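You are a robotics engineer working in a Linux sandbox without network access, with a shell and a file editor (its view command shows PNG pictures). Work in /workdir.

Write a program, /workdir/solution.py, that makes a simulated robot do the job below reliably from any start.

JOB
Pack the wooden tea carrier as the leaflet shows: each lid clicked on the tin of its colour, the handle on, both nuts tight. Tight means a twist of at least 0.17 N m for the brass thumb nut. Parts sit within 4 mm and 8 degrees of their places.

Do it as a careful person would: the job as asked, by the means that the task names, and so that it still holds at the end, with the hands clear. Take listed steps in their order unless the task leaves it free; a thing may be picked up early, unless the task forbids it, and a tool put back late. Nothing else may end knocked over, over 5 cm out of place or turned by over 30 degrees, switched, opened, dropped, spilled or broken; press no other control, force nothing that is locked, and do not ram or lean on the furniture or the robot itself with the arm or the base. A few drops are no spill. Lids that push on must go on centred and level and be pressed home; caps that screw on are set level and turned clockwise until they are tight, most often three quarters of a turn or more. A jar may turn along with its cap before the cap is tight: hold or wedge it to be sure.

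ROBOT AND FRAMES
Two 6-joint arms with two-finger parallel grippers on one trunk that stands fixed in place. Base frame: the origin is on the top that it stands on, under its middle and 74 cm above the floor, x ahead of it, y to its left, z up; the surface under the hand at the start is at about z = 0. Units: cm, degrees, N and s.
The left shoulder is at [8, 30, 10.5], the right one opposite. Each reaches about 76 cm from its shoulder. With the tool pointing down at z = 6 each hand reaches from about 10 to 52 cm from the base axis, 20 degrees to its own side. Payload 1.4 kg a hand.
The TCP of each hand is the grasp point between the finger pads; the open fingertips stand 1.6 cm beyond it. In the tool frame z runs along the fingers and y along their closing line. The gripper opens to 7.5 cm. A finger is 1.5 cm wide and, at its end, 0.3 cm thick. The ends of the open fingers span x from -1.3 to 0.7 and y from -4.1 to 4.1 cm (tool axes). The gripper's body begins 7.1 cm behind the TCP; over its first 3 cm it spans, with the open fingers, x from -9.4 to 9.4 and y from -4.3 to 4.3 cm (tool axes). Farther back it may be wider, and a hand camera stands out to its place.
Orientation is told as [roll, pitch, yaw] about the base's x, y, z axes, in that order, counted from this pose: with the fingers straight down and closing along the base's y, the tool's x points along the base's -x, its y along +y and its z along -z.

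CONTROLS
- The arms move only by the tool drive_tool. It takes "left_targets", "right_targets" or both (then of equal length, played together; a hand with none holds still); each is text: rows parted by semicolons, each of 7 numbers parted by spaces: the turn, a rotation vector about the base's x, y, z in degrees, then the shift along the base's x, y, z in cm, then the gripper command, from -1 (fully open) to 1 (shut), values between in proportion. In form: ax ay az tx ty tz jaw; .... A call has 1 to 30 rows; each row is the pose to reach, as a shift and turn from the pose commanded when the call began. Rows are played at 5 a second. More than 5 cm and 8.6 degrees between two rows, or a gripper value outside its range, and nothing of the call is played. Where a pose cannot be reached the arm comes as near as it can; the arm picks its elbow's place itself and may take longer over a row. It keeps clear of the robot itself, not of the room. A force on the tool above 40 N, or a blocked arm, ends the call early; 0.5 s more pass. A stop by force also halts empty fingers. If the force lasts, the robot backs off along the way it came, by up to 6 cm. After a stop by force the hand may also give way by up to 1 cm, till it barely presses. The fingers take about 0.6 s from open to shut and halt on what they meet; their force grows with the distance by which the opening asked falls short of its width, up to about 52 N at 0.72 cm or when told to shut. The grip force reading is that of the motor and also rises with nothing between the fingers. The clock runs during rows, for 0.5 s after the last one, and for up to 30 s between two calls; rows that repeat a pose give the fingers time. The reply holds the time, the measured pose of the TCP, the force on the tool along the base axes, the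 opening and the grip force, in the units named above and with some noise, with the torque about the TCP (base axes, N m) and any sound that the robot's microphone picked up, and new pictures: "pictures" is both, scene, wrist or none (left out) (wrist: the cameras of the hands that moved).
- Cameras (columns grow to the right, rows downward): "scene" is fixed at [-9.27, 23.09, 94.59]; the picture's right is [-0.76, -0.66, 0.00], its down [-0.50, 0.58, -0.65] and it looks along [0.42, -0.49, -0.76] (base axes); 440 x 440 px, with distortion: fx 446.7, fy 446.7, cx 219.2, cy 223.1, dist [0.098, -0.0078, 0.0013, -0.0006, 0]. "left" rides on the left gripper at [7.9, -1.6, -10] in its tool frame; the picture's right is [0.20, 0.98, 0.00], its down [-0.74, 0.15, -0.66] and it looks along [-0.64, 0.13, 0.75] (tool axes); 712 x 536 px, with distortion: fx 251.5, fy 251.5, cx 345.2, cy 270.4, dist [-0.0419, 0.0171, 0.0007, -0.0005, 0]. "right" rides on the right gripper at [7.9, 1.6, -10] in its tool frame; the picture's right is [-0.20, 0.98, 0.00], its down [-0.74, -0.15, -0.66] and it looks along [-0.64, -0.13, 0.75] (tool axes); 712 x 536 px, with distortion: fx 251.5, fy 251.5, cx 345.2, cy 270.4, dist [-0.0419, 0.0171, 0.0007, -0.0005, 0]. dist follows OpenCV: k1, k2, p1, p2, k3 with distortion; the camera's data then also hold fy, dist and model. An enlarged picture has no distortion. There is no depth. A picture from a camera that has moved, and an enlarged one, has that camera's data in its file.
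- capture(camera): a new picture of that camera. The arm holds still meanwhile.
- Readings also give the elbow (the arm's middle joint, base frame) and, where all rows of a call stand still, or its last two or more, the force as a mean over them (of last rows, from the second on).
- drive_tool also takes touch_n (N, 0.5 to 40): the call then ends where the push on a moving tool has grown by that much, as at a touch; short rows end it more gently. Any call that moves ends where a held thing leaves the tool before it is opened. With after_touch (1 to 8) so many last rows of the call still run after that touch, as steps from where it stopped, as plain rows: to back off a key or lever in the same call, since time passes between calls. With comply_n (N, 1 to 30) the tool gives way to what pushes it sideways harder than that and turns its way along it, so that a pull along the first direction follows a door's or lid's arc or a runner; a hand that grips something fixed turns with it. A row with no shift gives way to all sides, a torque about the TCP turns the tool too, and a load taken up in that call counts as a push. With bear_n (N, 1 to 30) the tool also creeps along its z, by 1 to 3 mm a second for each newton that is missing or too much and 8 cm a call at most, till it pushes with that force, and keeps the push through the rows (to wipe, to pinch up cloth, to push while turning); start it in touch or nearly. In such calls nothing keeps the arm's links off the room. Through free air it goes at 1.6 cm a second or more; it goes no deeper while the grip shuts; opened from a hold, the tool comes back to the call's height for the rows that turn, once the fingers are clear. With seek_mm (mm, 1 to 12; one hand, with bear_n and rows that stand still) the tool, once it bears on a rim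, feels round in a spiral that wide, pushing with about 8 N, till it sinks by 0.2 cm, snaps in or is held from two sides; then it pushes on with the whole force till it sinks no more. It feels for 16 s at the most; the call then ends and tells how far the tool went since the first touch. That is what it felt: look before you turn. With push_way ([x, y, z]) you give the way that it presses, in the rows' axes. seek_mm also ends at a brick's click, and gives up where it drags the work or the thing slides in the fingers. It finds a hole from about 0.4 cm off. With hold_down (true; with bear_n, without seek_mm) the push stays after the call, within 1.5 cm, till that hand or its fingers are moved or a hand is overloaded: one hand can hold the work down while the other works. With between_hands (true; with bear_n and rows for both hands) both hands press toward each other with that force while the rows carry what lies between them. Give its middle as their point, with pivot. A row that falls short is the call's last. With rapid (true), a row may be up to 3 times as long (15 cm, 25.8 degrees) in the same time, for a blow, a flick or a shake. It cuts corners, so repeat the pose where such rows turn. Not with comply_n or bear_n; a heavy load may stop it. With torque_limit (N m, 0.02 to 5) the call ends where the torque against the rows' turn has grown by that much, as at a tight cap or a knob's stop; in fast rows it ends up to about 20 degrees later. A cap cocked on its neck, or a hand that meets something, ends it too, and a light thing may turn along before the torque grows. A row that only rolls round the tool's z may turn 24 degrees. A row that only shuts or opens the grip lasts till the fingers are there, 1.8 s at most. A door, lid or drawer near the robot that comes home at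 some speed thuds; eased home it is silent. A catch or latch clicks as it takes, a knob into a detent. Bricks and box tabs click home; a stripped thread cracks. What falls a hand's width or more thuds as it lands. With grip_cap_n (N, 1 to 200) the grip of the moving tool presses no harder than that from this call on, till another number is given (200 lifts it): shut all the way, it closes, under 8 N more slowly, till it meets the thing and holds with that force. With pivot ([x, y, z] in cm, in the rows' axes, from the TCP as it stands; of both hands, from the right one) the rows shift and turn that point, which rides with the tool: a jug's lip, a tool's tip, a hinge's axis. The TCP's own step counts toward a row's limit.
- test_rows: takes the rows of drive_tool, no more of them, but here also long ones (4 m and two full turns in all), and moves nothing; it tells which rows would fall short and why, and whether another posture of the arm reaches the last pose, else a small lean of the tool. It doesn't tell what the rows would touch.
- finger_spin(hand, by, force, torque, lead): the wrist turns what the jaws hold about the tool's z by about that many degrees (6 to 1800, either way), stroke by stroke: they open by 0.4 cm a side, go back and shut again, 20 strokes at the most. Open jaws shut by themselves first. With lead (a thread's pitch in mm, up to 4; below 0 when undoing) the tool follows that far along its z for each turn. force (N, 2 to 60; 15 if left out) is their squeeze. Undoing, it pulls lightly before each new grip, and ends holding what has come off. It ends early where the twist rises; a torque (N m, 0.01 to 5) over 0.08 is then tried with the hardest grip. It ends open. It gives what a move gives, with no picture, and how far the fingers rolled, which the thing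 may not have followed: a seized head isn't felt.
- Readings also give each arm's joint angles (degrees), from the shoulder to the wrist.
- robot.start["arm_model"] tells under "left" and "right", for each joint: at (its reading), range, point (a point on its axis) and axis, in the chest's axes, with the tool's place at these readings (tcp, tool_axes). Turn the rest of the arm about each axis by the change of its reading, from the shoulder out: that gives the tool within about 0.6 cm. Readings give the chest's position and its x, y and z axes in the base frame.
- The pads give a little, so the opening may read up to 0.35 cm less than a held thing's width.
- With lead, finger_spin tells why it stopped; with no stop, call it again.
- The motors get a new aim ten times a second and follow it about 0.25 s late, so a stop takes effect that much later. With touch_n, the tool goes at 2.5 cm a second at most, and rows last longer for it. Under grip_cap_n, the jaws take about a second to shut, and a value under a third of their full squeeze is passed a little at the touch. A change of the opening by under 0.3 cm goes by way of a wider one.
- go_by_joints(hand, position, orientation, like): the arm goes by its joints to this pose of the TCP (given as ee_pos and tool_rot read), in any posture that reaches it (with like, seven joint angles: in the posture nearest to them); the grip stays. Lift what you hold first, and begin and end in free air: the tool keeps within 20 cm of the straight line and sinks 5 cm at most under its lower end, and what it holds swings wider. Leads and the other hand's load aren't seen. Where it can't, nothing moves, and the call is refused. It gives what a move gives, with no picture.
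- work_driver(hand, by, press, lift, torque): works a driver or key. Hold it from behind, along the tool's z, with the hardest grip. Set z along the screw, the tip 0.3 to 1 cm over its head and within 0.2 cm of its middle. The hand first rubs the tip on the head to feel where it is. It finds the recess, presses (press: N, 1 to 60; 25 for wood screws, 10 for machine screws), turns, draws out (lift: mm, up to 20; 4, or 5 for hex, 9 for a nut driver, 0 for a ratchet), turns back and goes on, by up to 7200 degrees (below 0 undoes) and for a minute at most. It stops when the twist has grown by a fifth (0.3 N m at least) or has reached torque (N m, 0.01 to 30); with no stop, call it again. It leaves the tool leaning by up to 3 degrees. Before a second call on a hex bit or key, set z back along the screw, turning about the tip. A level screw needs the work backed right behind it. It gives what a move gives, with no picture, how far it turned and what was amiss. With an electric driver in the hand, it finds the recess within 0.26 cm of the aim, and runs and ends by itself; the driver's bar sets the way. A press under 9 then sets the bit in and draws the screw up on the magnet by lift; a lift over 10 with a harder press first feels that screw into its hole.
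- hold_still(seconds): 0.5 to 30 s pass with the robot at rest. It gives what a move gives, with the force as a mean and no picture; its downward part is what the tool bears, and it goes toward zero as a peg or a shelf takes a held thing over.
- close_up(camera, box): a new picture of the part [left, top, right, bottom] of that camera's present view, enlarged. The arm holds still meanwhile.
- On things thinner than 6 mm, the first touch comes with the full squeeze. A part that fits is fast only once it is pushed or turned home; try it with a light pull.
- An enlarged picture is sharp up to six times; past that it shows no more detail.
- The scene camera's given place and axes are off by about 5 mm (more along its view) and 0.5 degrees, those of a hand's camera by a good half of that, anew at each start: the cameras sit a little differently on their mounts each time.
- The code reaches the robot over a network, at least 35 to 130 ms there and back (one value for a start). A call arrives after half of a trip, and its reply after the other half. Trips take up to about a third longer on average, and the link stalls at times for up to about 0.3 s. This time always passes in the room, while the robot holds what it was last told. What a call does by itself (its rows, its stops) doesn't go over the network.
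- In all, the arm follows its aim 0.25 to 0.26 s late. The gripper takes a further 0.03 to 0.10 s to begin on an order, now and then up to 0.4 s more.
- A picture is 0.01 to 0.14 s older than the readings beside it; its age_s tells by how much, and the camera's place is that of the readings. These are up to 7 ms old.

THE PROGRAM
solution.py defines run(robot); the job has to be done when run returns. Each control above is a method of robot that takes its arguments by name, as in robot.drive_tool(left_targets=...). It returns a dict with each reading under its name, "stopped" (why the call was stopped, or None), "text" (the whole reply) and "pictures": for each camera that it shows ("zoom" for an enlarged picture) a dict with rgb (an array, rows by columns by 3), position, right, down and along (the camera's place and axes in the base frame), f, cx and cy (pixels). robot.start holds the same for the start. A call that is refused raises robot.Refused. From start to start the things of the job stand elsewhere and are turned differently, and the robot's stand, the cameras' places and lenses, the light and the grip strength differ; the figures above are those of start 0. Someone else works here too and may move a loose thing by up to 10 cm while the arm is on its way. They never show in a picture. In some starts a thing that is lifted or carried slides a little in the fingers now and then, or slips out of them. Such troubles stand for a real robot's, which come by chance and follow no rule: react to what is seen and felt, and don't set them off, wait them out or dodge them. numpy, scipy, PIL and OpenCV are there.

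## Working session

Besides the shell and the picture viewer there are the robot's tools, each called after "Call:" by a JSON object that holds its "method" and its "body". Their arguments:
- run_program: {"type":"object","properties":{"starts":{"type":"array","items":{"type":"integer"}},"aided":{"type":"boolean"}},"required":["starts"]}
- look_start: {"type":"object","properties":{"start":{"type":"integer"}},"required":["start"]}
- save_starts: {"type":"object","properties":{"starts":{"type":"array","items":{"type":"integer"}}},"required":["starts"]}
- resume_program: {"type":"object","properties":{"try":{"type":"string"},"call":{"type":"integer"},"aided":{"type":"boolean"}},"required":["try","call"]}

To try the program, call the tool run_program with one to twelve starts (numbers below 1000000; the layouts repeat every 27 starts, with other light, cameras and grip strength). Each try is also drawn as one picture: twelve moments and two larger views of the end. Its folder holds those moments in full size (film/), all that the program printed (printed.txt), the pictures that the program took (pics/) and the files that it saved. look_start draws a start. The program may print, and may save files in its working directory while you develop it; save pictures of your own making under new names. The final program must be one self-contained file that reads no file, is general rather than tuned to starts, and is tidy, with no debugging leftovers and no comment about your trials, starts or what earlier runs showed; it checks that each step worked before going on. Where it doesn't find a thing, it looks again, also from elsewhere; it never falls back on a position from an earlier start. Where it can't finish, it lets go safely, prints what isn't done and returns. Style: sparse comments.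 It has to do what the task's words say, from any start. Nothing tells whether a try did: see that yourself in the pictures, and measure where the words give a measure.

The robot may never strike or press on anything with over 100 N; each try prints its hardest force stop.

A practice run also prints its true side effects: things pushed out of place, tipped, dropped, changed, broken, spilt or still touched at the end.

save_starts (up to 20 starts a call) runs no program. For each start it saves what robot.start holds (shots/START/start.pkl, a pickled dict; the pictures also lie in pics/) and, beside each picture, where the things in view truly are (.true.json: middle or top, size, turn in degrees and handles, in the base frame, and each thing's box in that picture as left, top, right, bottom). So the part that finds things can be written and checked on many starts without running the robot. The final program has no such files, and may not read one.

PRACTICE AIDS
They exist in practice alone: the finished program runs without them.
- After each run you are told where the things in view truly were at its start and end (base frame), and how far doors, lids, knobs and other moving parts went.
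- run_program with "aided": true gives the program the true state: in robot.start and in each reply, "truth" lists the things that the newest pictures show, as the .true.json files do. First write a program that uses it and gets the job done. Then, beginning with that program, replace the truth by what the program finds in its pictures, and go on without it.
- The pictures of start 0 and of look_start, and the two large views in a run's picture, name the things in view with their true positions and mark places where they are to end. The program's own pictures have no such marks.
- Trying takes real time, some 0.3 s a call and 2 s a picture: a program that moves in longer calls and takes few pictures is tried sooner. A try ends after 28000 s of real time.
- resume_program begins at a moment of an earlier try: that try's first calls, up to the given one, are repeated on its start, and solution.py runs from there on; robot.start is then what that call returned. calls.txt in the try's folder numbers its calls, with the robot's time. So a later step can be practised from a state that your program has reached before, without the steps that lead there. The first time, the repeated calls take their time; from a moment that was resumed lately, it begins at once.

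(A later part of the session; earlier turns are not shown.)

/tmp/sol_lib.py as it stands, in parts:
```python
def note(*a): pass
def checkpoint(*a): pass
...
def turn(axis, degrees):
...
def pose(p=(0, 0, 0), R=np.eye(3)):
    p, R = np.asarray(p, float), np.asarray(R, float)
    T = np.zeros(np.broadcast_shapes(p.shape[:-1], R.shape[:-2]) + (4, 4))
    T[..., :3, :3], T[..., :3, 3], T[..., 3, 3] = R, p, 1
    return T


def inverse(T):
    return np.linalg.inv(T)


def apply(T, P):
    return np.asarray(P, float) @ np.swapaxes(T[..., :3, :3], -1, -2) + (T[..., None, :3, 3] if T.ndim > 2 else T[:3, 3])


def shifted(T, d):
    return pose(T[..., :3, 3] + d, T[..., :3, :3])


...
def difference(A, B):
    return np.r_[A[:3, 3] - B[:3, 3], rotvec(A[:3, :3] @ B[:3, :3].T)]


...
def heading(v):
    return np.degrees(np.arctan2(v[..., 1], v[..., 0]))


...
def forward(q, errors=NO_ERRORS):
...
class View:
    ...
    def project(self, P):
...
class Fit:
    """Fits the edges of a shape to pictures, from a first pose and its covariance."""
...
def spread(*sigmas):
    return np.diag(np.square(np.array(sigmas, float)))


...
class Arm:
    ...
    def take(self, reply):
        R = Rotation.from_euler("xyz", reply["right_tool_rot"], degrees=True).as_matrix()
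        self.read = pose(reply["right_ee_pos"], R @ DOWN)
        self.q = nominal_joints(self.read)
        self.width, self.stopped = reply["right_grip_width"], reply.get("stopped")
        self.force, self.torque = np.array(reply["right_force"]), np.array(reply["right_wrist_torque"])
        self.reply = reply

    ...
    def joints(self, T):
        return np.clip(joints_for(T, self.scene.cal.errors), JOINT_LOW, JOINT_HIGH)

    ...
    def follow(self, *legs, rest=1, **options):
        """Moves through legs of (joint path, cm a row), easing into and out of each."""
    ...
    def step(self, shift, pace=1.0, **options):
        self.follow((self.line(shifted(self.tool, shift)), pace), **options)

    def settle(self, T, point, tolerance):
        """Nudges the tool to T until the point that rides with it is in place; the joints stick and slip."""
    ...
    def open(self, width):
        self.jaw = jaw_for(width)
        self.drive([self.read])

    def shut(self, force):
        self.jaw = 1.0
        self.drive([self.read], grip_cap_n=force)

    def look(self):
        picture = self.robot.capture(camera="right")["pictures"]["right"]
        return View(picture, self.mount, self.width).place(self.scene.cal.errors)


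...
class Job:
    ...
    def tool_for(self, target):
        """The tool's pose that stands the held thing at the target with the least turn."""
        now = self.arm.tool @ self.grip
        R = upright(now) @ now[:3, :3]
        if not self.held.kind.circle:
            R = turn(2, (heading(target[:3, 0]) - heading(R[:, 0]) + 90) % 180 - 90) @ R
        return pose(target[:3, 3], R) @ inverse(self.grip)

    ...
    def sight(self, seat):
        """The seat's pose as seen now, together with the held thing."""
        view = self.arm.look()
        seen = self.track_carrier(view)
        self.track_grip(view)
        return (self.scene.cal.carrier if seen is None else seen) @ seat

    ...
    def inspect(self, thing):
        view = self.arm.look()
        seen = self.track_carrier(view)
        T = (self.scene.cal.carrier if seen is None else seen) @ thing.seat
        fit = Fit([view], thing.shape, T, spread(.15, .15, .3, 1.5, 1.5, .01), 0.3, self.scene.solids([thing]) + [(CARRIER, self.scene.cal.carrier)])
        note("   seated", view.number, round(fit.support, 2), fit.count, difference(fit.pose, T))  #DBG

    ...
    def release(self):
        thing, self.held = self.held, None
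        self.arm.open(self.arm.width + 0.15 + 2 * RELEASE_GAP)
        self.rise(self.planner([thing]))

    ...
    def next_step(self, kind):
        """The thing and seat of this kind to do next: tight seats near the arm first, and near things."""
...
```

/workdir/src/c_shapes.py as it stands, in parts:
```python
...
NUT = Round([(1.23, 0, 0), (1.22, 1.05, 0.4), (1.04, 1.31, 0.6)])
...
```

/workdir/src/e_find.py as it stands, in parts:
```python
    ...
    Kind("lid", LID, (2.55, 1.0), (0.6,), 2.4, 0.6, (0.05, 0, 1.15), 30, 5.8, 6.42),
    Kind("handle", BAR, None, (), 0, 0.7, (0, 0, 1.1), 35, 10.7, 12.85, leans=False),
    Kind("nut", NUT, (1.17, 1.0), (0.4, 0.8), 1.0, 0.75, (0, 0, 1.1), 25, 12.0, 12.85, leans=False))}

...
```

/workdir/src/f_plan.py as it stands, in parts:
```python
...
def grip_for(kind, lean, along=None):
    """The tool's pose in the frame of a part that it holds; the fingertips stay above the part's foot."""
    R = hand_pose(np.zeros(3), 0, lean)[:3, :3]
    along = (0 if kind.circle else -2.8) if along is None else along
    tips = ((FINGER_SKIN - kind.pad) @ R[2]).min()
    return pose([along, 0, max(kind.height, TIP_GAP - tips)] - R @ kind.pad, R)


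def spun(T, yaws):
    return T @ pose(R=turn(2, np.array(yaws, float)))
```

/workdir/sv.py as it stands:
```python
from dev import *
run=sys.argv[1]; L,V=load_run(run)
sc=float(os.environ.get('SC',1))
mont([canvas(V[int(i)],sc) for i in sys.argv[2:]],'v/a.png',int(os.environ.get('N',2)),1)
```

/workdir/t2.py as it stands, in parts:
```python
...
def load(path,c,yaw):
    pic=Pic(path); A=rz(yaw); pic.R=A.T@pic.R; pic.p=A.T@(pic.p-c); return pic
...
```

View /workdir/runs/016_start2/film.png

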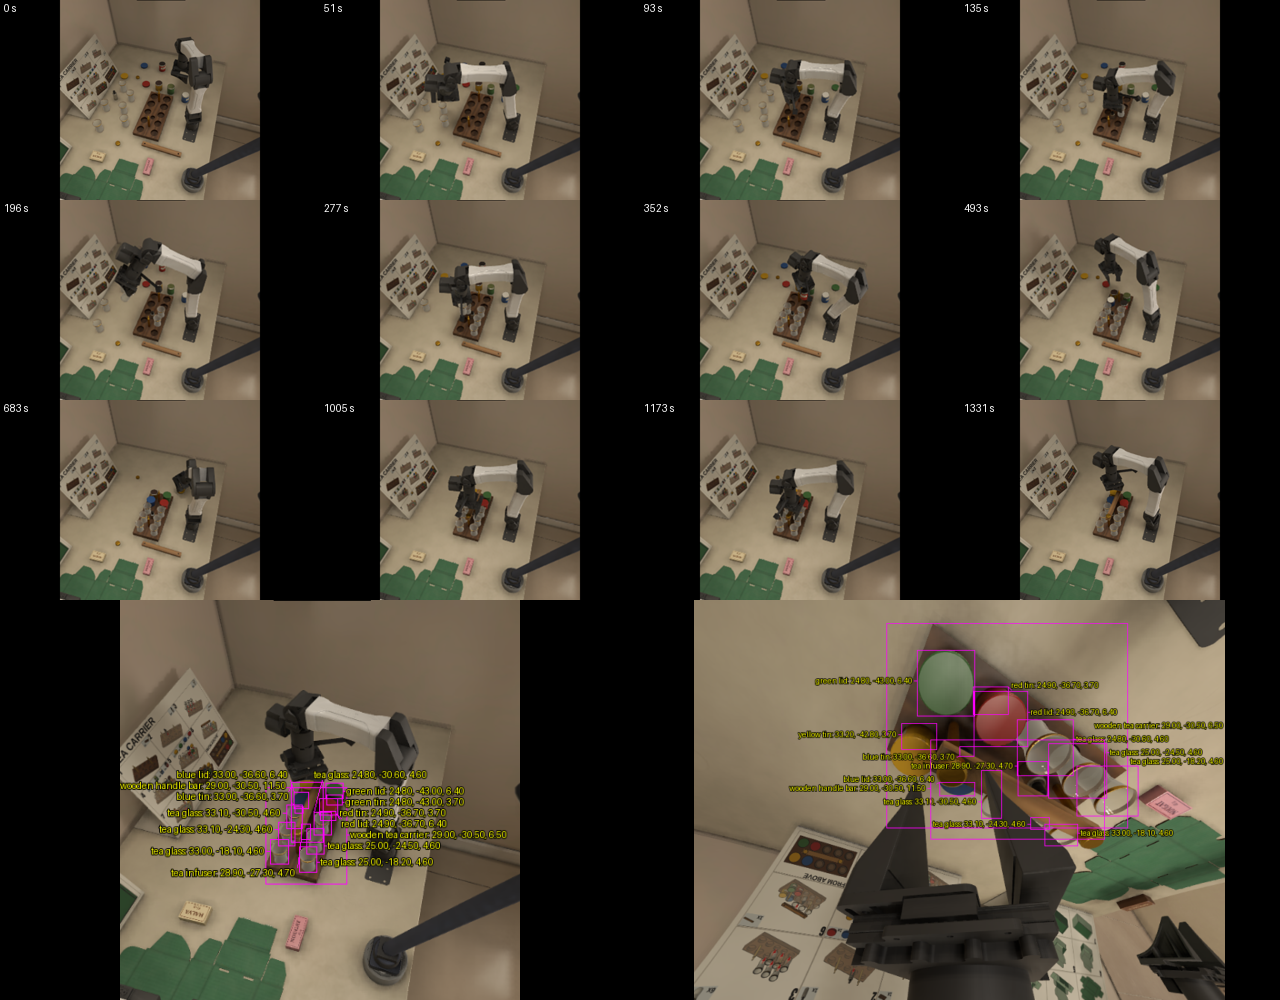

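```bash
cd /workdir && python3 - <<'E'
import pickle
L=pickle.load(open('runs/016_start2/log.pkl','rb'))
for e in L:
    for t in e.get('truth',[]):
        if 'nut' in t['name'] or 'handle' in t['name']: print(e['call'],e['name'],{k:v for k,v in t.items() if k not in('box','size')})
E
python3 sv.py runs/016_start2 9 13 19 20 22 24 && cat runs/016_start2/printed.txt
```

```text
0 start {'name': 'wooden handle bar', 'centre': [18.7, -11.0, 0.7], 'yaw': 179.0, 'tilt': 0, 'foot_top_z': [0.0, 1.3]}
1 hold_still {'name': 'wooden handle bar', 'centre': [18.7, -11.0, 0.7], 'yaw': 179.0, 'tilt': 0, 'foot_top_z': [0.0, 1.3]}
2 drive_tool {'name': 'wooden handle bar', 'centre': [18.7, -11.0, 0.7], 'yaw': 179.0, 'tilt': 0, 'foot_top_z': [0.0, 1.3]}
3 capture {'name': 'wooden handle bar', 'centre': [18.7, -11.0, 0.7], 'yaw': 179.0, 'tilt': 0, 'foot_top_z': [0.0, 1.3]}
4 drive_tool {'name': 'wooden handle bar', 'centre': [18.7, -11.0, 0.7], 'yaw': 179.0, 'tilt': 0, 'foot_top_z': [0.0, 1.3]}
5 capture {'name': 'wooden handle bar', 'centre': [18.7, -11.0, 0.7], 'yaw': 179.0, 'tilt': 0, 'foot_top_z': [0.0, 1.3]}
6 drive_tool {'name': 'wooden handle bar', 'centre': [18.7, -11.0, 0.7], 'yaw': 179.0, 'tilt': 0, 'foot_top_z': [0.0, 1.3]}
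7 drive_tool {'name': 'wooden handle bar', 'centre': [18.7, -11.0, 0.7], 'yaw': 179.0, 'tilt': 0, 'foot_top_z': [0.0, 1.3]}
8 drive_tool {'name': 'wooden handle bar', 'centre': [18.7, -11.0, 0.7], 'yaw': 179.0, 'tilt': 0, 'foot_top_z': [0.0, 1.3]}
9 drive_tool {'name': 'wooden handle bar', 'centre': [26.0, -20.3, 17.2], 'yaw': 175.0, 'tilt': 6, 'foot_top_z': [15.5, 19.0]}
10 drive_tool {'name': 'wooden handle bar', 'centre': [18.4, -54.4, 15.2], 'yaw': 164.0, 'tilt': 1, 'foot_top_z': [14.4, 15.9]}
11 capture {'name': 'wooden handle bar', 'centre': [18.4, -54.4, 15.2], 'yaw': 164.0, 'tilt': 1, 'foot_top_z': [14.4, 15.9]}
12 drive_tool {'name': 'wooden handle bar', 'centre': [18.6, -54.5, 15.1], 'yaw': 164.0, 'tilt': 0, 'foot_top_z': [14.5, 15.8]}
13 drive_tool {'name': 'wooden handle bar', 'centre': [18.6, -54.4, 3.0], 'yaw': 164.0, 'tilt': 1, 'foot_top_z': [2.3, 3.7]}
14 capture {'name': 'wooden handle bar', 'centre': [18.6, -54.4, 3.0], 'yaw': 164.0, 'tilt': 1, 'foot_top_z': [2.3, 3.7]}
15 drive_tool {'name': 'wooden handle bar', 'centre': [18.7, -54.6, 0.7], 'yaw': 164.0, 'tilt': 0, 'foot_top_z': [0.0, 1.3]}
16 drive_tool {'name': 'wooden handle bar', 'centre': [18.7, -54.6, 0.7], 'yaw': 164.0, 'tilt': 0, 'foot_top_z': [0.0, 1.3]}
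17 drive_tool {'name': 'wooden handle bar', 'centre': [18.7, -54.6, 0.7], 'yaw': 164.0, 'tilt': 0, 'foot_top_z': [0.0, 1.3]}
18 drive_tool {'name': 'wooden handle bar', 'centre': [18.7, -54.6, 0.7], 'yaw': 164.0, 'tilt': 0, 'foot_top_z': [0.0, 1.3]}
19 drive_tool {'name': 'wooden handle bar', 'centre': [18.7, -54.6, 0.7], 'yaw': 164.0, 'tilt': 0, 'foot_top_z': [0.0, 1.3]}
20 drive_tool {'name': 'wooden handle bar', 'centre': [18.7, -54.6, 0.7], 'yaw': 164.0, 'tilt': 0, 'foot_top_z': [0.0, 1.3]}
21 capture {'name': 'wooden handle bar', 'centre': [18.7, -54.6, 0.7], 'yaw': 164.0, 'tilt': 0, 'foot_top_z': [0.0, 1.3]}
22 drive_tool {'name': 'wooden handle bar', 'centre': [18.7, -54.6, 0.7], 'yaw': 164.0, 'tilt': 0, 'foot_top_z': [0.0, 1.3]}
23 capture {'name': 'wooden handle bar', 'centre': [18.7, -54.6, 0.7], 'yaw': 164.0, 'tilt': 0, 'foot_top_z': [0.0, 1.3]}
24 drive_tool {'name': 'wooden handle bar', 'centre': [18.7, -54.6, 0.7], 'yaw': 164.0, 'tilt': 0, 'foot_top_z': [0.0, 1.3]}
25 drive_tool {'name': 'wooden handle bar', 'centre': [18.7, -54.6, 0.7], 'yaw': 164.0, 'tilt': 0, 'foot_top_z': [0.0, 1.3]}
26 drive_tool {'name': 'wooden handle bar', 'centre': [18.7, -54.5, 0.7], 'yaw': 164.0, 'tilt': 0, 'foot_top_z': [0.0, 1.3]}
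27 drive_tool {'name': 'wooden handle bar', 'centre': [25.3, -50.1, 17.6], 'yaw': -167.0, 'tilt': 5, 'foot_top_z': [16.2, 18.9]}
28 drive_tool {'name': 'wooden handle bar', 'centre': [29.0, -30.6, 15.2], 'yaw': -90.0, 'tilt': 1, 'foot_top_z': [14.5, 15.9]}
29 capture {'name': 'wooden handle bar', 'centre': [29.0, -30.6, 15.2], 'yaw': -90.0, 'tilt': 1, 'foot_top_z': [14.5, 15.9]}
30 drive_tool {'name': 'wooden handle bar', 'centre': [29.3, -30.6, 15.5], 'yaw': -90.0, 'tilt': 1, 'foot_top_z': [14.8, 16.2]}
31 drive_tool {'name': 'wooden handle bar', 'centre': [29.0, -30.5, 14.7], 'yaw': -90.0, 'tilt': 0, 'foot_top_z': [14.0, 15.4]}
32 capture {'name': 'wooden handle bar', 'centre': [29.0, -30.5, 14.7], 'yaw': -90.0, 'tilt': 0, 'foot_top_z': [14.0, 15.4]}
33 drive_tool {'name': 'wooden handle bar', 'centre': [29.1, -30.5, 13.8], 'yaw': -90.0, 'tilt': 0, 'foot_top_z': [13.0, 14.5]}
34 drive_tool {'name': 'wooden handle bar', 'centre': [29.1, -30.5, 13.7], 'yaw': -90.0, 'tilt': 0, 'foot_top_z': [13.0, 14.4]}
35 capture {'name': 'wooden handle bar', 'centre': [29.1, -30.5, 13.7], 'yaw': -90.0, 'tilt': 0, 'foot_top_z': [13.0, 14.4]}
36 drive_tool {'name': 'wooden handle bar', 'centre': [29.0, -30.5, 13.7], 'yaw': -90.0, 'tilt': 0, 'foot_top_z': [13.0, 14.4]}
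37 drive_tool {'name': 'wooden handle bar', 'centre': [29.1, -30.6, 13.9], 'yaw': -90.0, 'tilt': 0, 'foot_top_z': [13.2, 14.6]}
38 drive_tool {'name': 'wooden handle bar', 'centre': [29.1, -30.6, 13.9], 'yaw': -90.0, 'tilt': 0, 'foot_top_z': [13.2, 14.6]}
39 drive_tool {'name': 'wooden handle bar', 'centre': [29.1, -30.6, 13.9], 'yaw': -90.0, 'tilt': 0, 'foot_top_z': [13.1, 14.6]}
40 drive_tool {'name': 'wooden handle bar', 'centre': [29.0, -30.6, 13.7], 'yaw': -90.0, 'tilt': 0, 'foot_top_z': [13.0, 14.4]}
41 drive_tool {'name': 'wooden handle bar', 'centre': [29.0, -30.6, 13.8], 'yaw': -90.0, 'tilt': 0, 'foot_top_z': [13.1, 14.5]}
42 drive_tool {'name': 'wooden handle bar', 'centre': [29.1, -30.6, 13.9], 'yaw': -90.0, 'tilt': 0, 'foot_top_z': [13.2, 14.6]}
43 drive_tool {'name': 'wooden handle bar', 'centre': [29.0, -30.6, 13.4], 'yaw': -90.0, 'tilt': 0, 'foot_top_z': [12.7, 14.1]}
44 capture {'name': 'wooden handle bar', 'centre': [29.0, -30.6, 13.4], 'yaw': -90.0, 'tilt': 0, 'foot_top_z': [12.7, 14.1]}
45 drive_tool {'name': 'wooden handle bar', 'centre': [29.0, -30.6, 12.7], 'yaw': -90.0, 'tilt': 0, 'foot_top_z': [12.0, 13.4]}
46 capture {'name': 'wooden handle bar', 'centre': [29.0, -30.6, 12.7], 'yaw': -90.0, 'tilt': 0, 'foot_top_z': [12.0, 13.4]}
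47 drive_tool {'name': 'wooden handle bar', 'centre': [29.0, -30.6, 12.1], 'yaw': -90.0, 'tilt': 0, 'foot_top_z': [11.4, 12.8]}
48 capture {'name': 'wooden handle bar', 'centre': [29.0, -30.6, 12.1], 'yaw': -90.0, 'tilt': 0, 'foot_top_z': [11.4, 12.8]}
49 drive_tool {'name': 'wooden handle bar', 'centre': [29.1, -30.6, 11.7], 'yaw': -90.0, 'tilt': 0, 'foot_top_z': [11.0, 12.4]}
50 capture {'name': 'wooden handle bar', 'centre': [29.1, -30.6, 11.7], 'yaw': -90.0, 'tilt': 0, 'foot_top_z': [11.0, 12.4]}
51 drive_tool {'name': 'wooden handle bar', 'centre': [29.1, -30.6, 11.5], 'yaw': -90.0, 'tilt': 0, 'foot_top_z': [10.8, 12.1]}
52 drive_tool {'name': 'wooden handle bar', 'centre': [29.1, -30.6, 11.5], 'yaw': -90.0, 'tilt': 0, 'foot_top_z': [10.8, 12.1]}
53 capture {'name': 'wooden handle bar', 'centre': [29.1, -30.6, 11.5], 'yaw': -90.0, 'tilt': 0, 'foot_top_z': [10.8, 12.1]}
54 drive_tool {'name': 'wooden handle bar', 'centre': [29.1, -30.6, 11.5], 'yaw': -90.0, 'tilt': 0, 'foot_top_z': [10.8, 12.1]}
55 capture {'name': 'wooden handle bar', 'centre': [29.1, -30.6, 11.5], 'yaw': -90.0, 'tilt': 0, 'foot_top_z': [10.8, 12.1]}
56 drive_tool {'name': 'wooden handle bar', 'centre': [29.1, -30.6, 11.5], 'yaw': -90.0, 'tilt': 0, 'foot_top_z': [10.8, 12.1]}
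57 capture {'name': 'wooden handle bar', 'centre': [29.1, -30.6, 11.5], 'yaw': -90.0, 'tilt': 0, 'foot_top_z': [10.8, 12.1]}
58 drive_tool {'name': 'wooden handle bar', 'centre': [29.1, -30.6, 11.5], 'yaw': -90.0, 'tilt': 0, 'foot_top_z': [10.8, 12.1]}
59 drive_tool {'name': 'wooden handle bar', 'centre': [29.1, -30.6, 11.5], 'yaw': -90.0, 'tilt': 0, 'foot_top_z': [10.8, 12.1]}
60 drive_tool {'name': 'wooden handle bar', 'centre': [29.1, -30.6, 11.5], 'yaw': -90.0, 'tilt': 0, 'foot_top_z': [10.8, 12.1]}
61 drive_tool {'name': 'wooden handle bar', 'centre': [29.1, -30.6, 11.5], 'yaw': -90.0, 'tilt': 0, 'foot_top_z': [10.8, 12.1]}
62 drive_tool {'name': 'wooden handle bar', 'centre': [29.1, -30.6, 11.5], 'yaw': -90.0, 'tilt': 0, 'foot_top_z': [10.8, 12.1]}
63 capture {'name': 'wooden handle bar', 'centre': [29.1, -30.6, 11.5], 'yaw': -90.0, 'tilt': 0, 'foot_top_z': [10.8, 12.1]}
64 drive_tool {'name': 'wooden handle bar', 'centre': [29.1, -30.6, 11.5], 'yaw': -90.0, 'tilt': 0, 'foot_top_z': [10.8, 12.1]}
65 drive_tool {'name': 'wooden handle bar', 'centre': [29.1, -30.6, 11.5], 'yaw': -90.0, 'tilt': 0, 'foot_top_z': [10.8, 12.1]}
66 capture {'name': 'wooden handle bar', 'centre': [29.1, -30.6, 11.5], 'yaw': -90.0, 'tilt': 0, 'foot_top_z': [10.8, 12.1]}
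67 drive_tool {'name': 'wooden handle bar', 'centre': [29.1, -30.6, 11.5], 'yaw': -90.0, 'tilt': 0, 'foot_top_z': [10.8, 12.1]}
68 capture {'name': 'wooden handle bar', 'centre': [29.1, -30.6, 11.5], 'yaw': -90.0, 'tilt': 0, 'foot_top_z': [10.8, 12.1]}
69 drive_tool {'name': 'wooden handle bar', 'centre': [29.1, -30.6, 11.5], 'yaw': -90.0, 'tilt': 0, 'foot_top_z': [10.8, 12.1]}
70 drive_tool {'name': 'wooden handle bar', 'centre': [29.1, -30.6, 11.5], 'yaw': -90.0, 'tilt': 0, 'foot_top_z': [10.8, 12.1]}
71 drive_tool {'name': 'wooden handle bar', 'centre': [29.1, -30.6, 11.5], 'yaw': -90.0, 'tilt': 0, 'foot_top_z': [10.8, 12.1]}
72 drive_tool {'name': 'wooden handle bar', 'centre': [29.1, -30.6, 11.5], 'yaw': -90.0, 'tilt': 0, 'foot_top_z': [10.8, 12.1]}
73 drive_tool {'name': 'wooden handle bar', 'centre': [29.0, -30.6, 11.5], 'yaw': -90.0, 'tilt': 0, 'foot_top_z': [10.8, 12.1]}
74 drive_tool {'name': 'wooden handle bar', 'centre': [29.0, -30.6, 11.5], 'yaw': -90.0, 'tilt': 0, 'foot_top_z': [10.8, 12.1]}
75 capture {'name': 'wooden handle bar', 'centre': [29.0, -30.6, 11.5], 'yaw': -90.0, 'tilt': 0, 'foot_top_z': [10.8, 12.1]}
76 finger_spin {'name': 'wooden handle bar', 'centre': [29.0, -30.6, 11.5], 'yaw': -90.0, 'tilt': 0, 'foot_top_z': [10.8, 12.1]}
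77 capture {'name': 'wooden handle bar', 'centre': [29.0, -30.6, 11.5], 'yaw': -90.0, 'tilt': 0, 'foot_top_z': [10.8, 12.1]}
78 finger_spin {'name': 'wooden handle bar', 'centre': [29.1, -30.6, 11.5], 'yaw': -90.0, 'tilt': 0, 'foot_top_z': [10.8, 12.1]}
79 capture {'name': 'wooden handle bar', 'centre': [29.1, -30.6, 11.5], 'yaw': -90.0, 'tilt': 0, 'foot_top_z': [10.8, 12.1]}
80 finger_spin {'name': 'wooden handle bar', 'centre': [29.1, -30.6, 11.5], 'yaw': -90.0, 'tilt': 0, 'foot_top_z': [10.8, 12.1]}
81 capture {'name': 'wooden handle bar', 'centre': [29.1, -30.6, 11.5], 'yaw': -90.0, 'tilt': 0, 'foot_top_z': [10.8, 12.1]}
82 finger_spin {'name': 'wooden handle bar', 'centre': [28.9, -30.5, 11.5], 'yaw': -90.0, 'tilt': 0, 'foot_top_z': [10.8, 12.1]}
83 capture {'name': 'wooden handle bar', 'centre': [28.9, -30.5, 11.5], 'yaw': -90.0, 'tilt': 0, 'foot_top_z': [10.8, 12.1]}
84 drive_tool {'name': 'wooden handle bar', 'centre': [28.9, -30.5, 11.5], 'yaw': -90.0, 'tilt': 0, 'foot_top_z': [10.8, 12.1]}
85 drive_tool {'name': 'wooden handle bar', 'centre': [28.9, -30.5, 11.5], 'yaw': -90.0, 'tilt': 0, 'foot_top_z': [10.8, 12.1]}
86 capture {'name': 'wooden handle bar', 'centre': [28.9, -30.5, 11.5], 'yaw': -90.0, 'tilt': 0, 'foot_top_z': [10.8, 12.1]}
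87 drive_tool {'name': 'wooden handle bar', 'centre': [28.9, -30.5, 11.5], 'yaw': -90.0, 'tilt': 0, 'foot_top_z': [10.8, 12.1]}
88 capture {'name': 'wooden handle bar', 'centre': [28.9, -30.5, 11.5], 'yaw': -90.0, 'tilt': 0, 'foot_top_z': [10.8, 12.1]}
89 drive_tool {'name': 'wooden handle bar', 'centre': [28.9, -30.5, 11.5], 'yaw': -90.0, 'tilt': 0, 'foot_top_z': [10.8, 12.1]}
90 capture {'name': 'wooden handle bar', 'centre': [28.9, -30.5, 11.5], 'yaw': -90.0, 'tilt': 0, 'foot_top_z': [10.8, 12.1]}
91 drive_tool {'name': 'wooden handle bar', 'centre': [28.9, -30.5, 11.5], 'yaw': -90.0, 'tilt': 0, 'foot_top_z': [10.8, 12.1]}
92 drive_tool {'name': 'wooden handle bar', 'centre': [28.9, -30.5, 11.5], 'yaw': -90.0, 'tilt': 0, 'foot_top_z': [10.8, 12.1]}
93 drive_tool {'name': 'wooden handle bar', 'centre': [28.9, -30.5, 11.5], 'yaw': -90.0, 'tilt': 0, 'foot_top_z': [10.8, 12.1]}
94 drive_tool {'name': 'wooden handle bar', 'centre': [28.9, -30.5, 11.5], 'yaw': -90.0, 'tilt': 0, 'foot_top_z': [10.8, 12.1]}
95 capture {'name': 'wooden handle bar', 'centre': [28.9, -30.5, 11.5], 'yaw': -90.0, 'tilt': 0, 'foot_top_z': [10.8, 12.1]}
96 drive_tool {'name': 'wooden handle bar', 'centre': [28.9, -30.5, 11.5], 'yaw': -90.0, 'tilt': 0, 'foot_top_z': [10.8, 12.1]}
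97 drive_tool {'name': 'wooden handle bar', 'centre': [28.9, -30.5, 11.5], 'yaw': -90.0, 'tilt': 0, 'foot_top_z': [10.8, 12.1]}
98 capture {'name': 'wooden handle bar', 'centre': [28.9, -30.5, 11.5], 'yaw': -90.0, 'tilt': 0, 'foot_top_z': [10.8, 12.1]}
99 drive_tool {'name': 'wooden handle bar', 'centre': [28.9, -30.5, 11.5], 'yaw': -90.0, 'tilt': 0, 'foot_top_z': [10.8, 12.1]}
100 drive_tool {'name': 'wooden handle bar', 'centre': [28.9, -30.5, 11.5], 'yaw': -90.0, 'tilt': 0, 'foot_top_z': [10.8, 12.1]}
101 drive_tool {'name': 'wooden handle bar', 'centre': [28.9, -30.5, 11.5], 'yaw': -90.0, 'tilt': 0, 'foot_top_z': [10.8, 12.1]}
102 test_rows {'name': 'wooden handle bar', 'centre': [28.9, -30.5, 11.5], 'yaw': -90.0, 'tilt': 0, 'foot_top_z': [10.8, 12.1]}
103 drive_tool {'name': 'wooden handle bar', 'centre': [28.9, -30.5, 11.5], 'yaw': -90.0, 'tilt': 0, 'foot_top_z': [10.8, 12.1]}
104 capture {'name': 'wooden handle bar', 'centre': [28.9, -30.5, 11.5], 'yaw': -90.0, 'tilt': 0, 'foot_top_z': [10.8, 12.1]}
105 drive_tool {'name': 'wooden handle bar', 'centre': [28.9, -30.5, 11.5], 'yaw': -90.0, 'tilt': 0, 'foot_top_z': [10.8, 12.1]}
106 capture {'name': 'wooden handle bar', 'centre': [28.9, -30.5, 11.5], 'yaw': -90.0, 'tilt': 0, 'foot_top_z': [10.8, 12.1]}
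107 drive_tool {'name': 'wooden handle bar', 'centre': [28.9, -30.5, 11.5], 'yaw': -90.0, 'tilt': 0, 'foot_top_z': [10.8, 12.1]}
108 drive_tool {'name': 'wooden handle bar', 'centre': [28.9, -30.5, 11.5], 'yaw': -90.0, 'tilt': 0, 'foot_top_z': [10.8, 12.1]}
109 drive_tool {'name': 'wooden handle bar', 'centre': [28.9, -30.5, 11.5], 'yaw': -90.0, 'tilt': 0, 'foot_top_z': [10.8, 12.1]}
110 drive_tool {'name': 'wooden handle bar', 'centre': [28.9, -30.5, 11.5], 'yaw': -90.0, 'tilt': 0, 'foot_top_z': [10.8, 12.1]}
111 capture {'name': 'wooden handle bar', 'centre': [28.9, -30.5, 11.5], 'yaw': -90.0, 'tilt': 0, 'foot_top_z': [10.8, 12.1]}
112 drive_tool {'name': 'wooden handle bar', 'centre': [28.9, -30.5, 11.5], 'yaw': -90.0, 'tilt': 0, 'foot_top_z': [10.8, 12.1]}
113 drive_tool {'name': 'wooden handle bar', 'centre': [28.9, -30.5, 11.5], 'yaw': -90.0, 'tilt': 0, 'foot_top_z': [10.8, 12.1]}
114 capture {'name': 'wooden handle bar', 'centre': [28.9, -30.5, 11.5], 'yaw': -90.0, 'tilt': 0, 'foot_top_z': [10.8, 12.1]}
115 drive_tool {'name': 'wooden handle bar', 'centre': [28.9, -30.5, 11.5], 'yaw': -90.0, 'tilt': 0, 'foot_top_z': [10.8, 12.1]}
116 drive_tool {'name': 'wooden handle bar', 'centre': [28.9, -30.5, 11.5], 'yaw': -90.0, 'tilt': 0, 'foot_top_z': [10.8, 12.1]}
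117 capture {'name': 'wooden handle bar', 'centre': [28.9, -30.5, 11.5], 'yaw': -90.0, 'tilt': 0, 'foot_top_z': [10.8, 12.1]}
118 drive_tool {'name': 'wooden handle bar', 'centre': [28.9, -30.5, 11.5], 'yaw': -90.0, 'tilt': 0, 'foot_top_z': [10.8, 12.1]}
119 drive_tool {'name': 'wooden handle bar', 'centre': [28.9, -30.5, 11.5], 'yaw': -90.0, 'tilt': 0, 'foot_top_z': [10.8, 12.1]}
120 drive_tool {'name': 'wooden handle bar', 'centre': [28.9, -30.5, 11.5], 'yaw': -90.0, 'tilt': 0, 'foot_top_z': [10.8, 12.1]}
121 drive_tool {'name': 'wooden handle bar', 'centre': [28.9, -30.5, 11.5], 'yaw': -90.0, 'tilt': 0, 'foot_top_z': [10.8, 12.1]}
122 drive_tool {'name': 'wooden handle bar', 'centre': [28.9, -30.5, 11.5], 'yaw': -90.0, 'tilt': 0, 'foot_top_z': [10.8, 12.1]}
123 drive_tool {'name': 'wooden handle bar', 'centre': [28.9, -30.5, 11.5], 'yaw': -90.0, 'tilt': 0, 'foot_top_z': [10.8, 12.1]}
124 drive_tool {'name': 'wooden handle bar', 'centre': [28.9, -30.5, 11.5], 'yaw': -90.0, 'tilt': 0, 'foot_top_z': [10.8, 12.1]}
125 drive_tool {'name': 'wooden handle bar', 'centre': [28.9, -30.5, 11.5], 'yaw': -90.0, 'tilt': 0, 'foot_top_z': [10.8, 12.1]}
126 capture {'name': 'wooden handle bar', 'centre': [28.9, -30.5, 11.5], 'yaw': -90.0, 'tilt': 0, 'foot_top_z': [10.8, 12.1]}
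127 finger_spin {'name': 'wooden handle bar', 'centre': [29.0, -30.5, 11.5], 'yaw': -90.0, 'tilt': 0, 'foot_top_z': [10.8, 12.1]}
128 capture {'name': 'wooden handle bar', 'centre': [29.0, -30.5, 11.5], 'yaw': -90.0, 'tilt': 0, 'foot_top_z': [10.8, 12.1]}
129 drive_tool {'name': 'wooden handle bar', 'centre': [29.0, -30.5, 11.5], 'yaw': -90.0, 'tilt': 0, 'foot_top_z': [10.8, 12.1]}
130 drive_tool {'name': 'wooden handle bar', 'centre': [29.0, -30.5, 11.5], 'yaw': -90.0, 'tilt': 0, 'foot_top_z': [10.8, 12.1]}
131 capture {'name': 'wooden handle bar', 'centre': [29.0, -30.5, 11.5], 'yaw': -90.0, 'tilt': 0, 'foot_top_z': [10.8, 12.1]}
calls 132 shots 38 cpu 21
```

View /workdir/v/a.png

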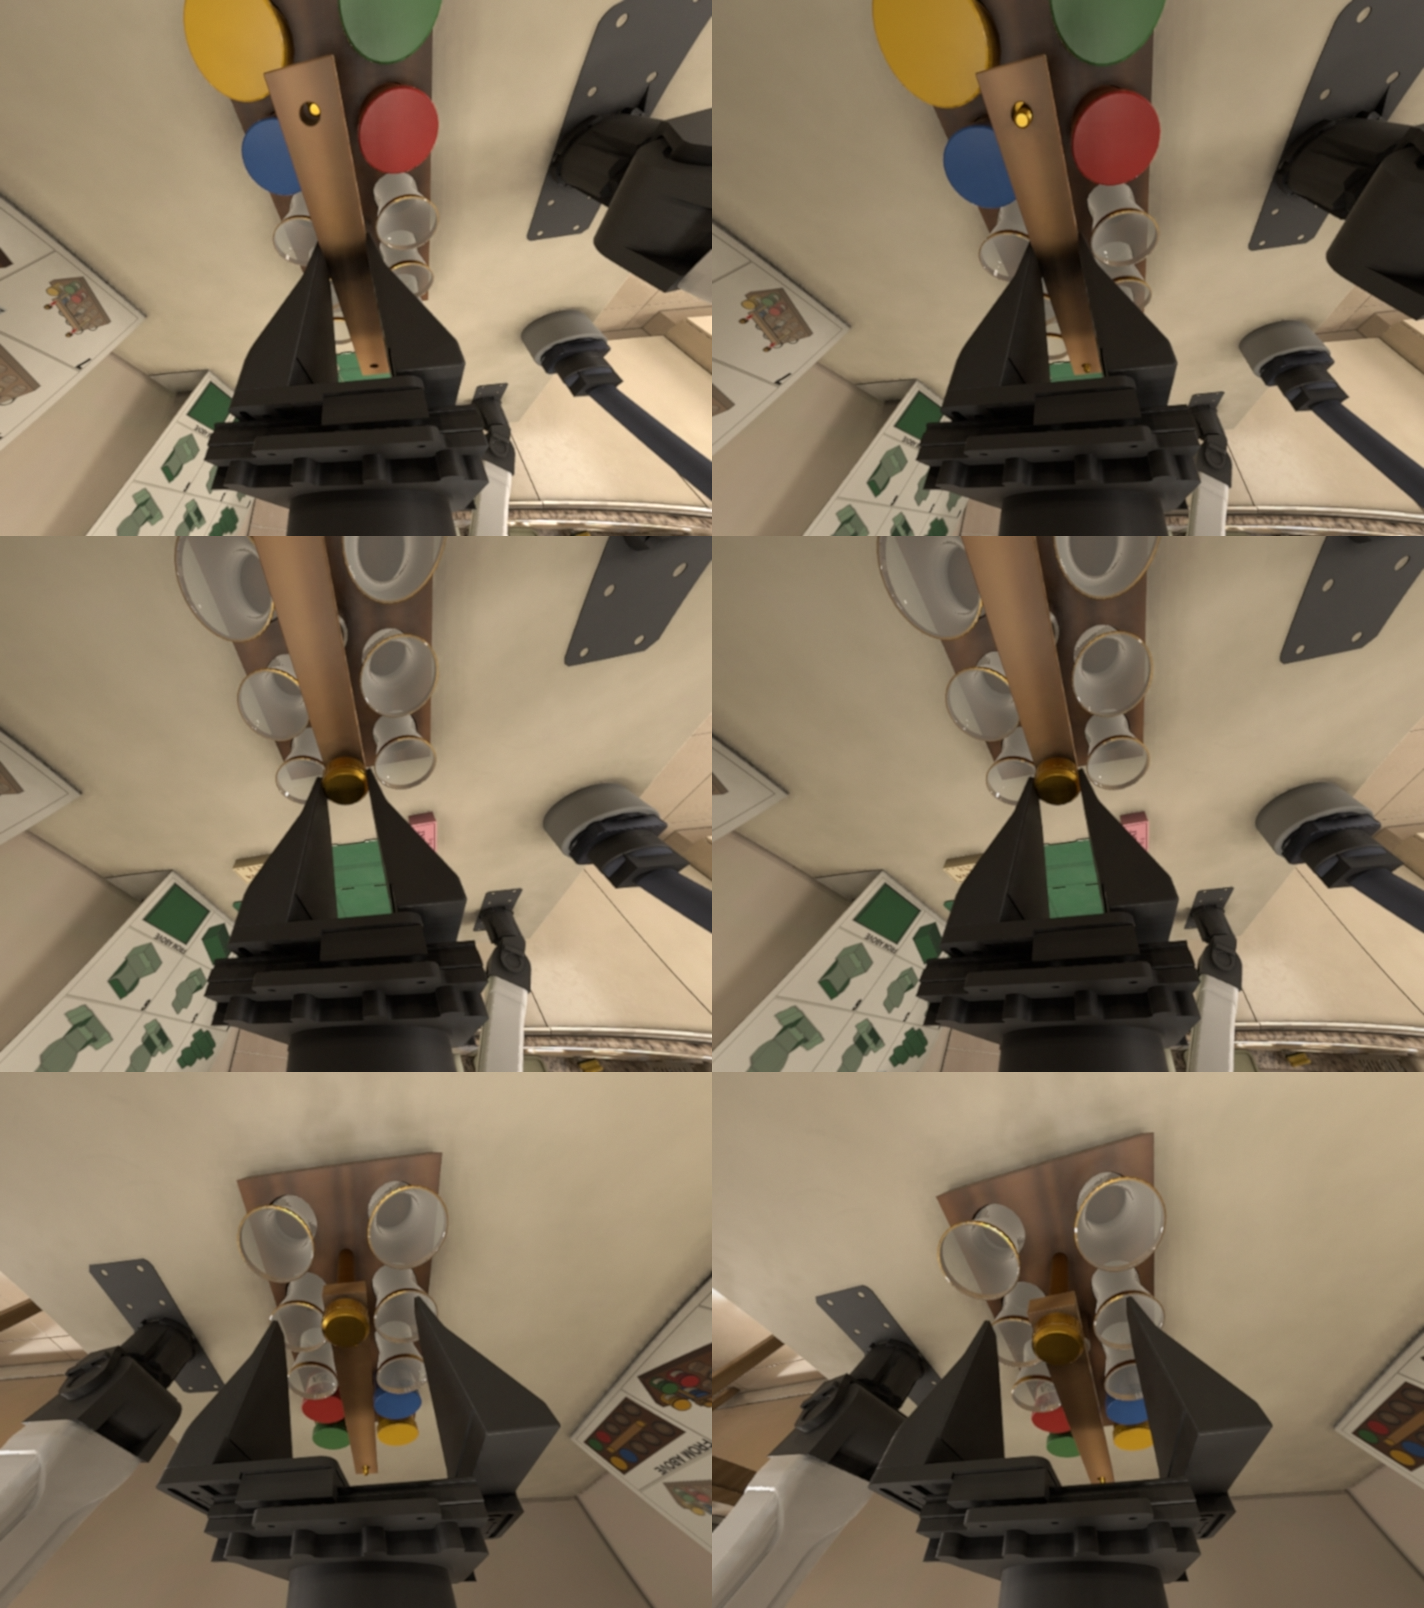

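```bash
cd /workdir && sed -n '531,535p' runs/016_start2/calls.txt; wc -l runs/016_start2/calls.txt; python3 - <<'E'
p='src/e_find.py'; s=open(p).read()
s=s.replace('35, 10.7, 12.85','35, 10.82, 12.9').replace('25, 12.0, 12.85','25, 12.14, 12.9')
open(p,'w').write(s)
E
cat > exp4.py <<'E'
def zoom(self, P, half=60):
    view = self.arm.look()
    u = view.project(P[None])[0]
    self.arm.robot.close_up(camera="right", box=[int(u[0] - half), int(u[1] - half), int(u[0] + half), int(u[1] + half)])
    return view


def screw(self, seat):
    arm, thing, scene = self.arm, self.held, self.scene
    target = self.sight(seat)
    for _ in range(4):
        arm.step(-0.15 * Z, 0.4, rest=0)
        note("   down", difference(arm.tool, self.tool_for(target)), arm.force, arm.torque)
    grip = shifted(grip_for(thing.kind, 0), 0.15 * Z)
    yaws = np.arange(0, -360, -5.0)
    now = self.tool_for(target)
    base = pose(target[:3, 3], turn(2, heading((now @ inverse(grip))[:3, 0])))
    q = arm.joints(spun(base, np.arange(-180, 181, 20.0)) @ grip)
    note(q, arm.q)
    a, b = 40, -150
    stops = 0
    for stroke in range(16):
        if stroke == 0:
            path = arm.joints(np.array([shifted(pose(target[:3, 3], turn(2, y)) @ pose(-target[:3, 3]) @ arm.tool, y / 3600 * Z) for y in np.linspace(0, b, 30)]))
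        else:
            path = arm.joints(np.array([shifted(spun(base, y) @ grip, (y - b) / 3600 * Z) for y in np.linspace(a, b, 30)]))
            arm.follow((path[::-1], 3.8))
            arm.settle(forward(path[0], scene.cal.errors), thing.kind.pad, 0.08)
            arm.shut(25 if stops < 1 else 50)
        note("   shut", arm.width, arm.force, arm.torque, arm.reply["right_grip_force"])
        for part in np.array_split(path, 2):
            arm.follow((part, 2.8), rest=0, torque_limit=0.12 + 0.1 * stops)
            note("   turned", stroke, arm.q[5].round(), apply(arm.tool, thing.kind.pad) - target[:3, 3], arm.force, arm.torque, arm.width)
            if arm.stopped:
                break
        stopped = arm.stopped
        if stopped:
            stops += 1
            checkpoint(self)
            arm.take(arm.robot.hold_still(seconds=0.5))
            note("   still", arm.force, arm.torque)
        arm.open(3.4)
        view = zoom(self, target[:3, 3] + 0.7 * Z)
        fit = Fit([view], NUT, shifted(target, 0.2 * Z), spread(.03, .03, .5, .5, .5, .01), 0.3)
        note("   nut", view.number, round(fit.support, 2), difference(fit.pose, target))
        if stopped:
            path = arm.joints(spun(base, np.linspace(heading((inverse(base) @ arm.tool @ inverse(grip))[:3, 0]), b, 12)) @ grip)
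            arm.follow((path, 3.8))
        if stops > 3:
            break
    thing.seat = seat
    self.release()
    self.inspect(thing)
    thing.done = True


def pack(self):
    thing, seat = self.next_step("nut")
    screw(self, seat)


Job.pack = pack
E
python3 build.py resume runs/016_start2 3 exp4.py
```

```text
531 830.1 s drive_tool
532 830.2 s capture
533 831.3 s drive_tool
534 832.1 s drive_tool
535 832.9 s drive_tool
595 runs/016_start2/calls.txt
resume at call 533 done 16
```

Call:
{"method": "resume_program", "body": {"try": "016_start2", "call": 533, "aided": false}}

```text
start 2: the program ran to its end; ended at 1168 s after 146 calls; force stops 0; side effects: none; picture: runs/017_start2/film.png
truly, at the start (base frame, cm): wooden tea carrier middle [29.0, -30.5, 6.5], turned -90.0 degrees; tea glass middle [47.3, -27.5, 3.8], turned -167.0 degrees; tea glass middle [58.3, -26.2, 3.8], turned -85.0 degrees; tea glass middle [46.7, -37.5, 3.8], turned -101.0 degrees; tea glass middle [42.9, -19.5, 3.8], turned 81.0 degrees; tea glass middle [54.5, -43.5, 3.8], turned 37.0 degrees; tea glass middle [55.4, -12.3, 3.8], turned 80.0 degrees; red tin middle [36.2, -70.0, 2.9], turned -135.0 degrees; blue tin middle [14.2, -47.4, 2.9], turned -105.0 degrees; green tin middle [24.7, -51.3, 2.9], turned 35.0 degrees; yellow tin middle [33.0, -51.8, 2.9], turned -9.0 degrees; tea infuser middle [56.5, -35.5, 3.9], turned 162.0 degrees; wooden handle bar middle [18.7, -11.0, 0.7], turned 179.0 degrees; red lid middle [42.4, -52.8, 0.6], turned -9.0 degrees; blue lid middle [49.8, -69.7, 0.6], turned -30.0 degrees; green lid middle [9.9, -59.6, 0.6], turned -125.0 degrees
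truly, at the end (base frame, cm): wooden tea carrier middle [29.0, -30.5, 6.5], turned -90.0 degrees; tea glass middle [24.9, -18.2, 4.6], turned -1.0 degrees; tea glass middle [33.0, -18.1, 4.6], turned -32.0 degrees; tea glass middle [25.0, -24.4, 4.6], turned -38.0 degrees; tea glass middle [24.8, -30.6, 4.6], turned 36.0 degrees; tea glass middle [33.1, -30.5, 4.6], turned 37.0 degrees; tea glass middle [33.1, -24.3, 4.6], turned 5.0 degrees; red tin middle [24.9, -36.6, 3.7], turned -180.0 degrees; blue tin middle [33.0, -36.6, 3.7], turned 44.0 degrees; green tin middle [24.8, -43.0, 3.7], turned 12.0 degrees; tea infuser middle [28.9, -27.3, 4.7], turned -168.0 degrees; wooden handle bar middle [29.0, -30.6, 11.5], turned -90.0 degrees; red lid middle [24.9, -36.6, 6.4], turned -32.0 degrees; blue lid middle [33.0, -36.6, 6.4], turned 90.0 degrees; green lid middle [24.8, -43.0, 6.4], turned -142.0 degrees; yellow lid middle [33.2, -42.8, 6.4], turned 83.0 degrees
calls 147 shots 32 cpu 3
```

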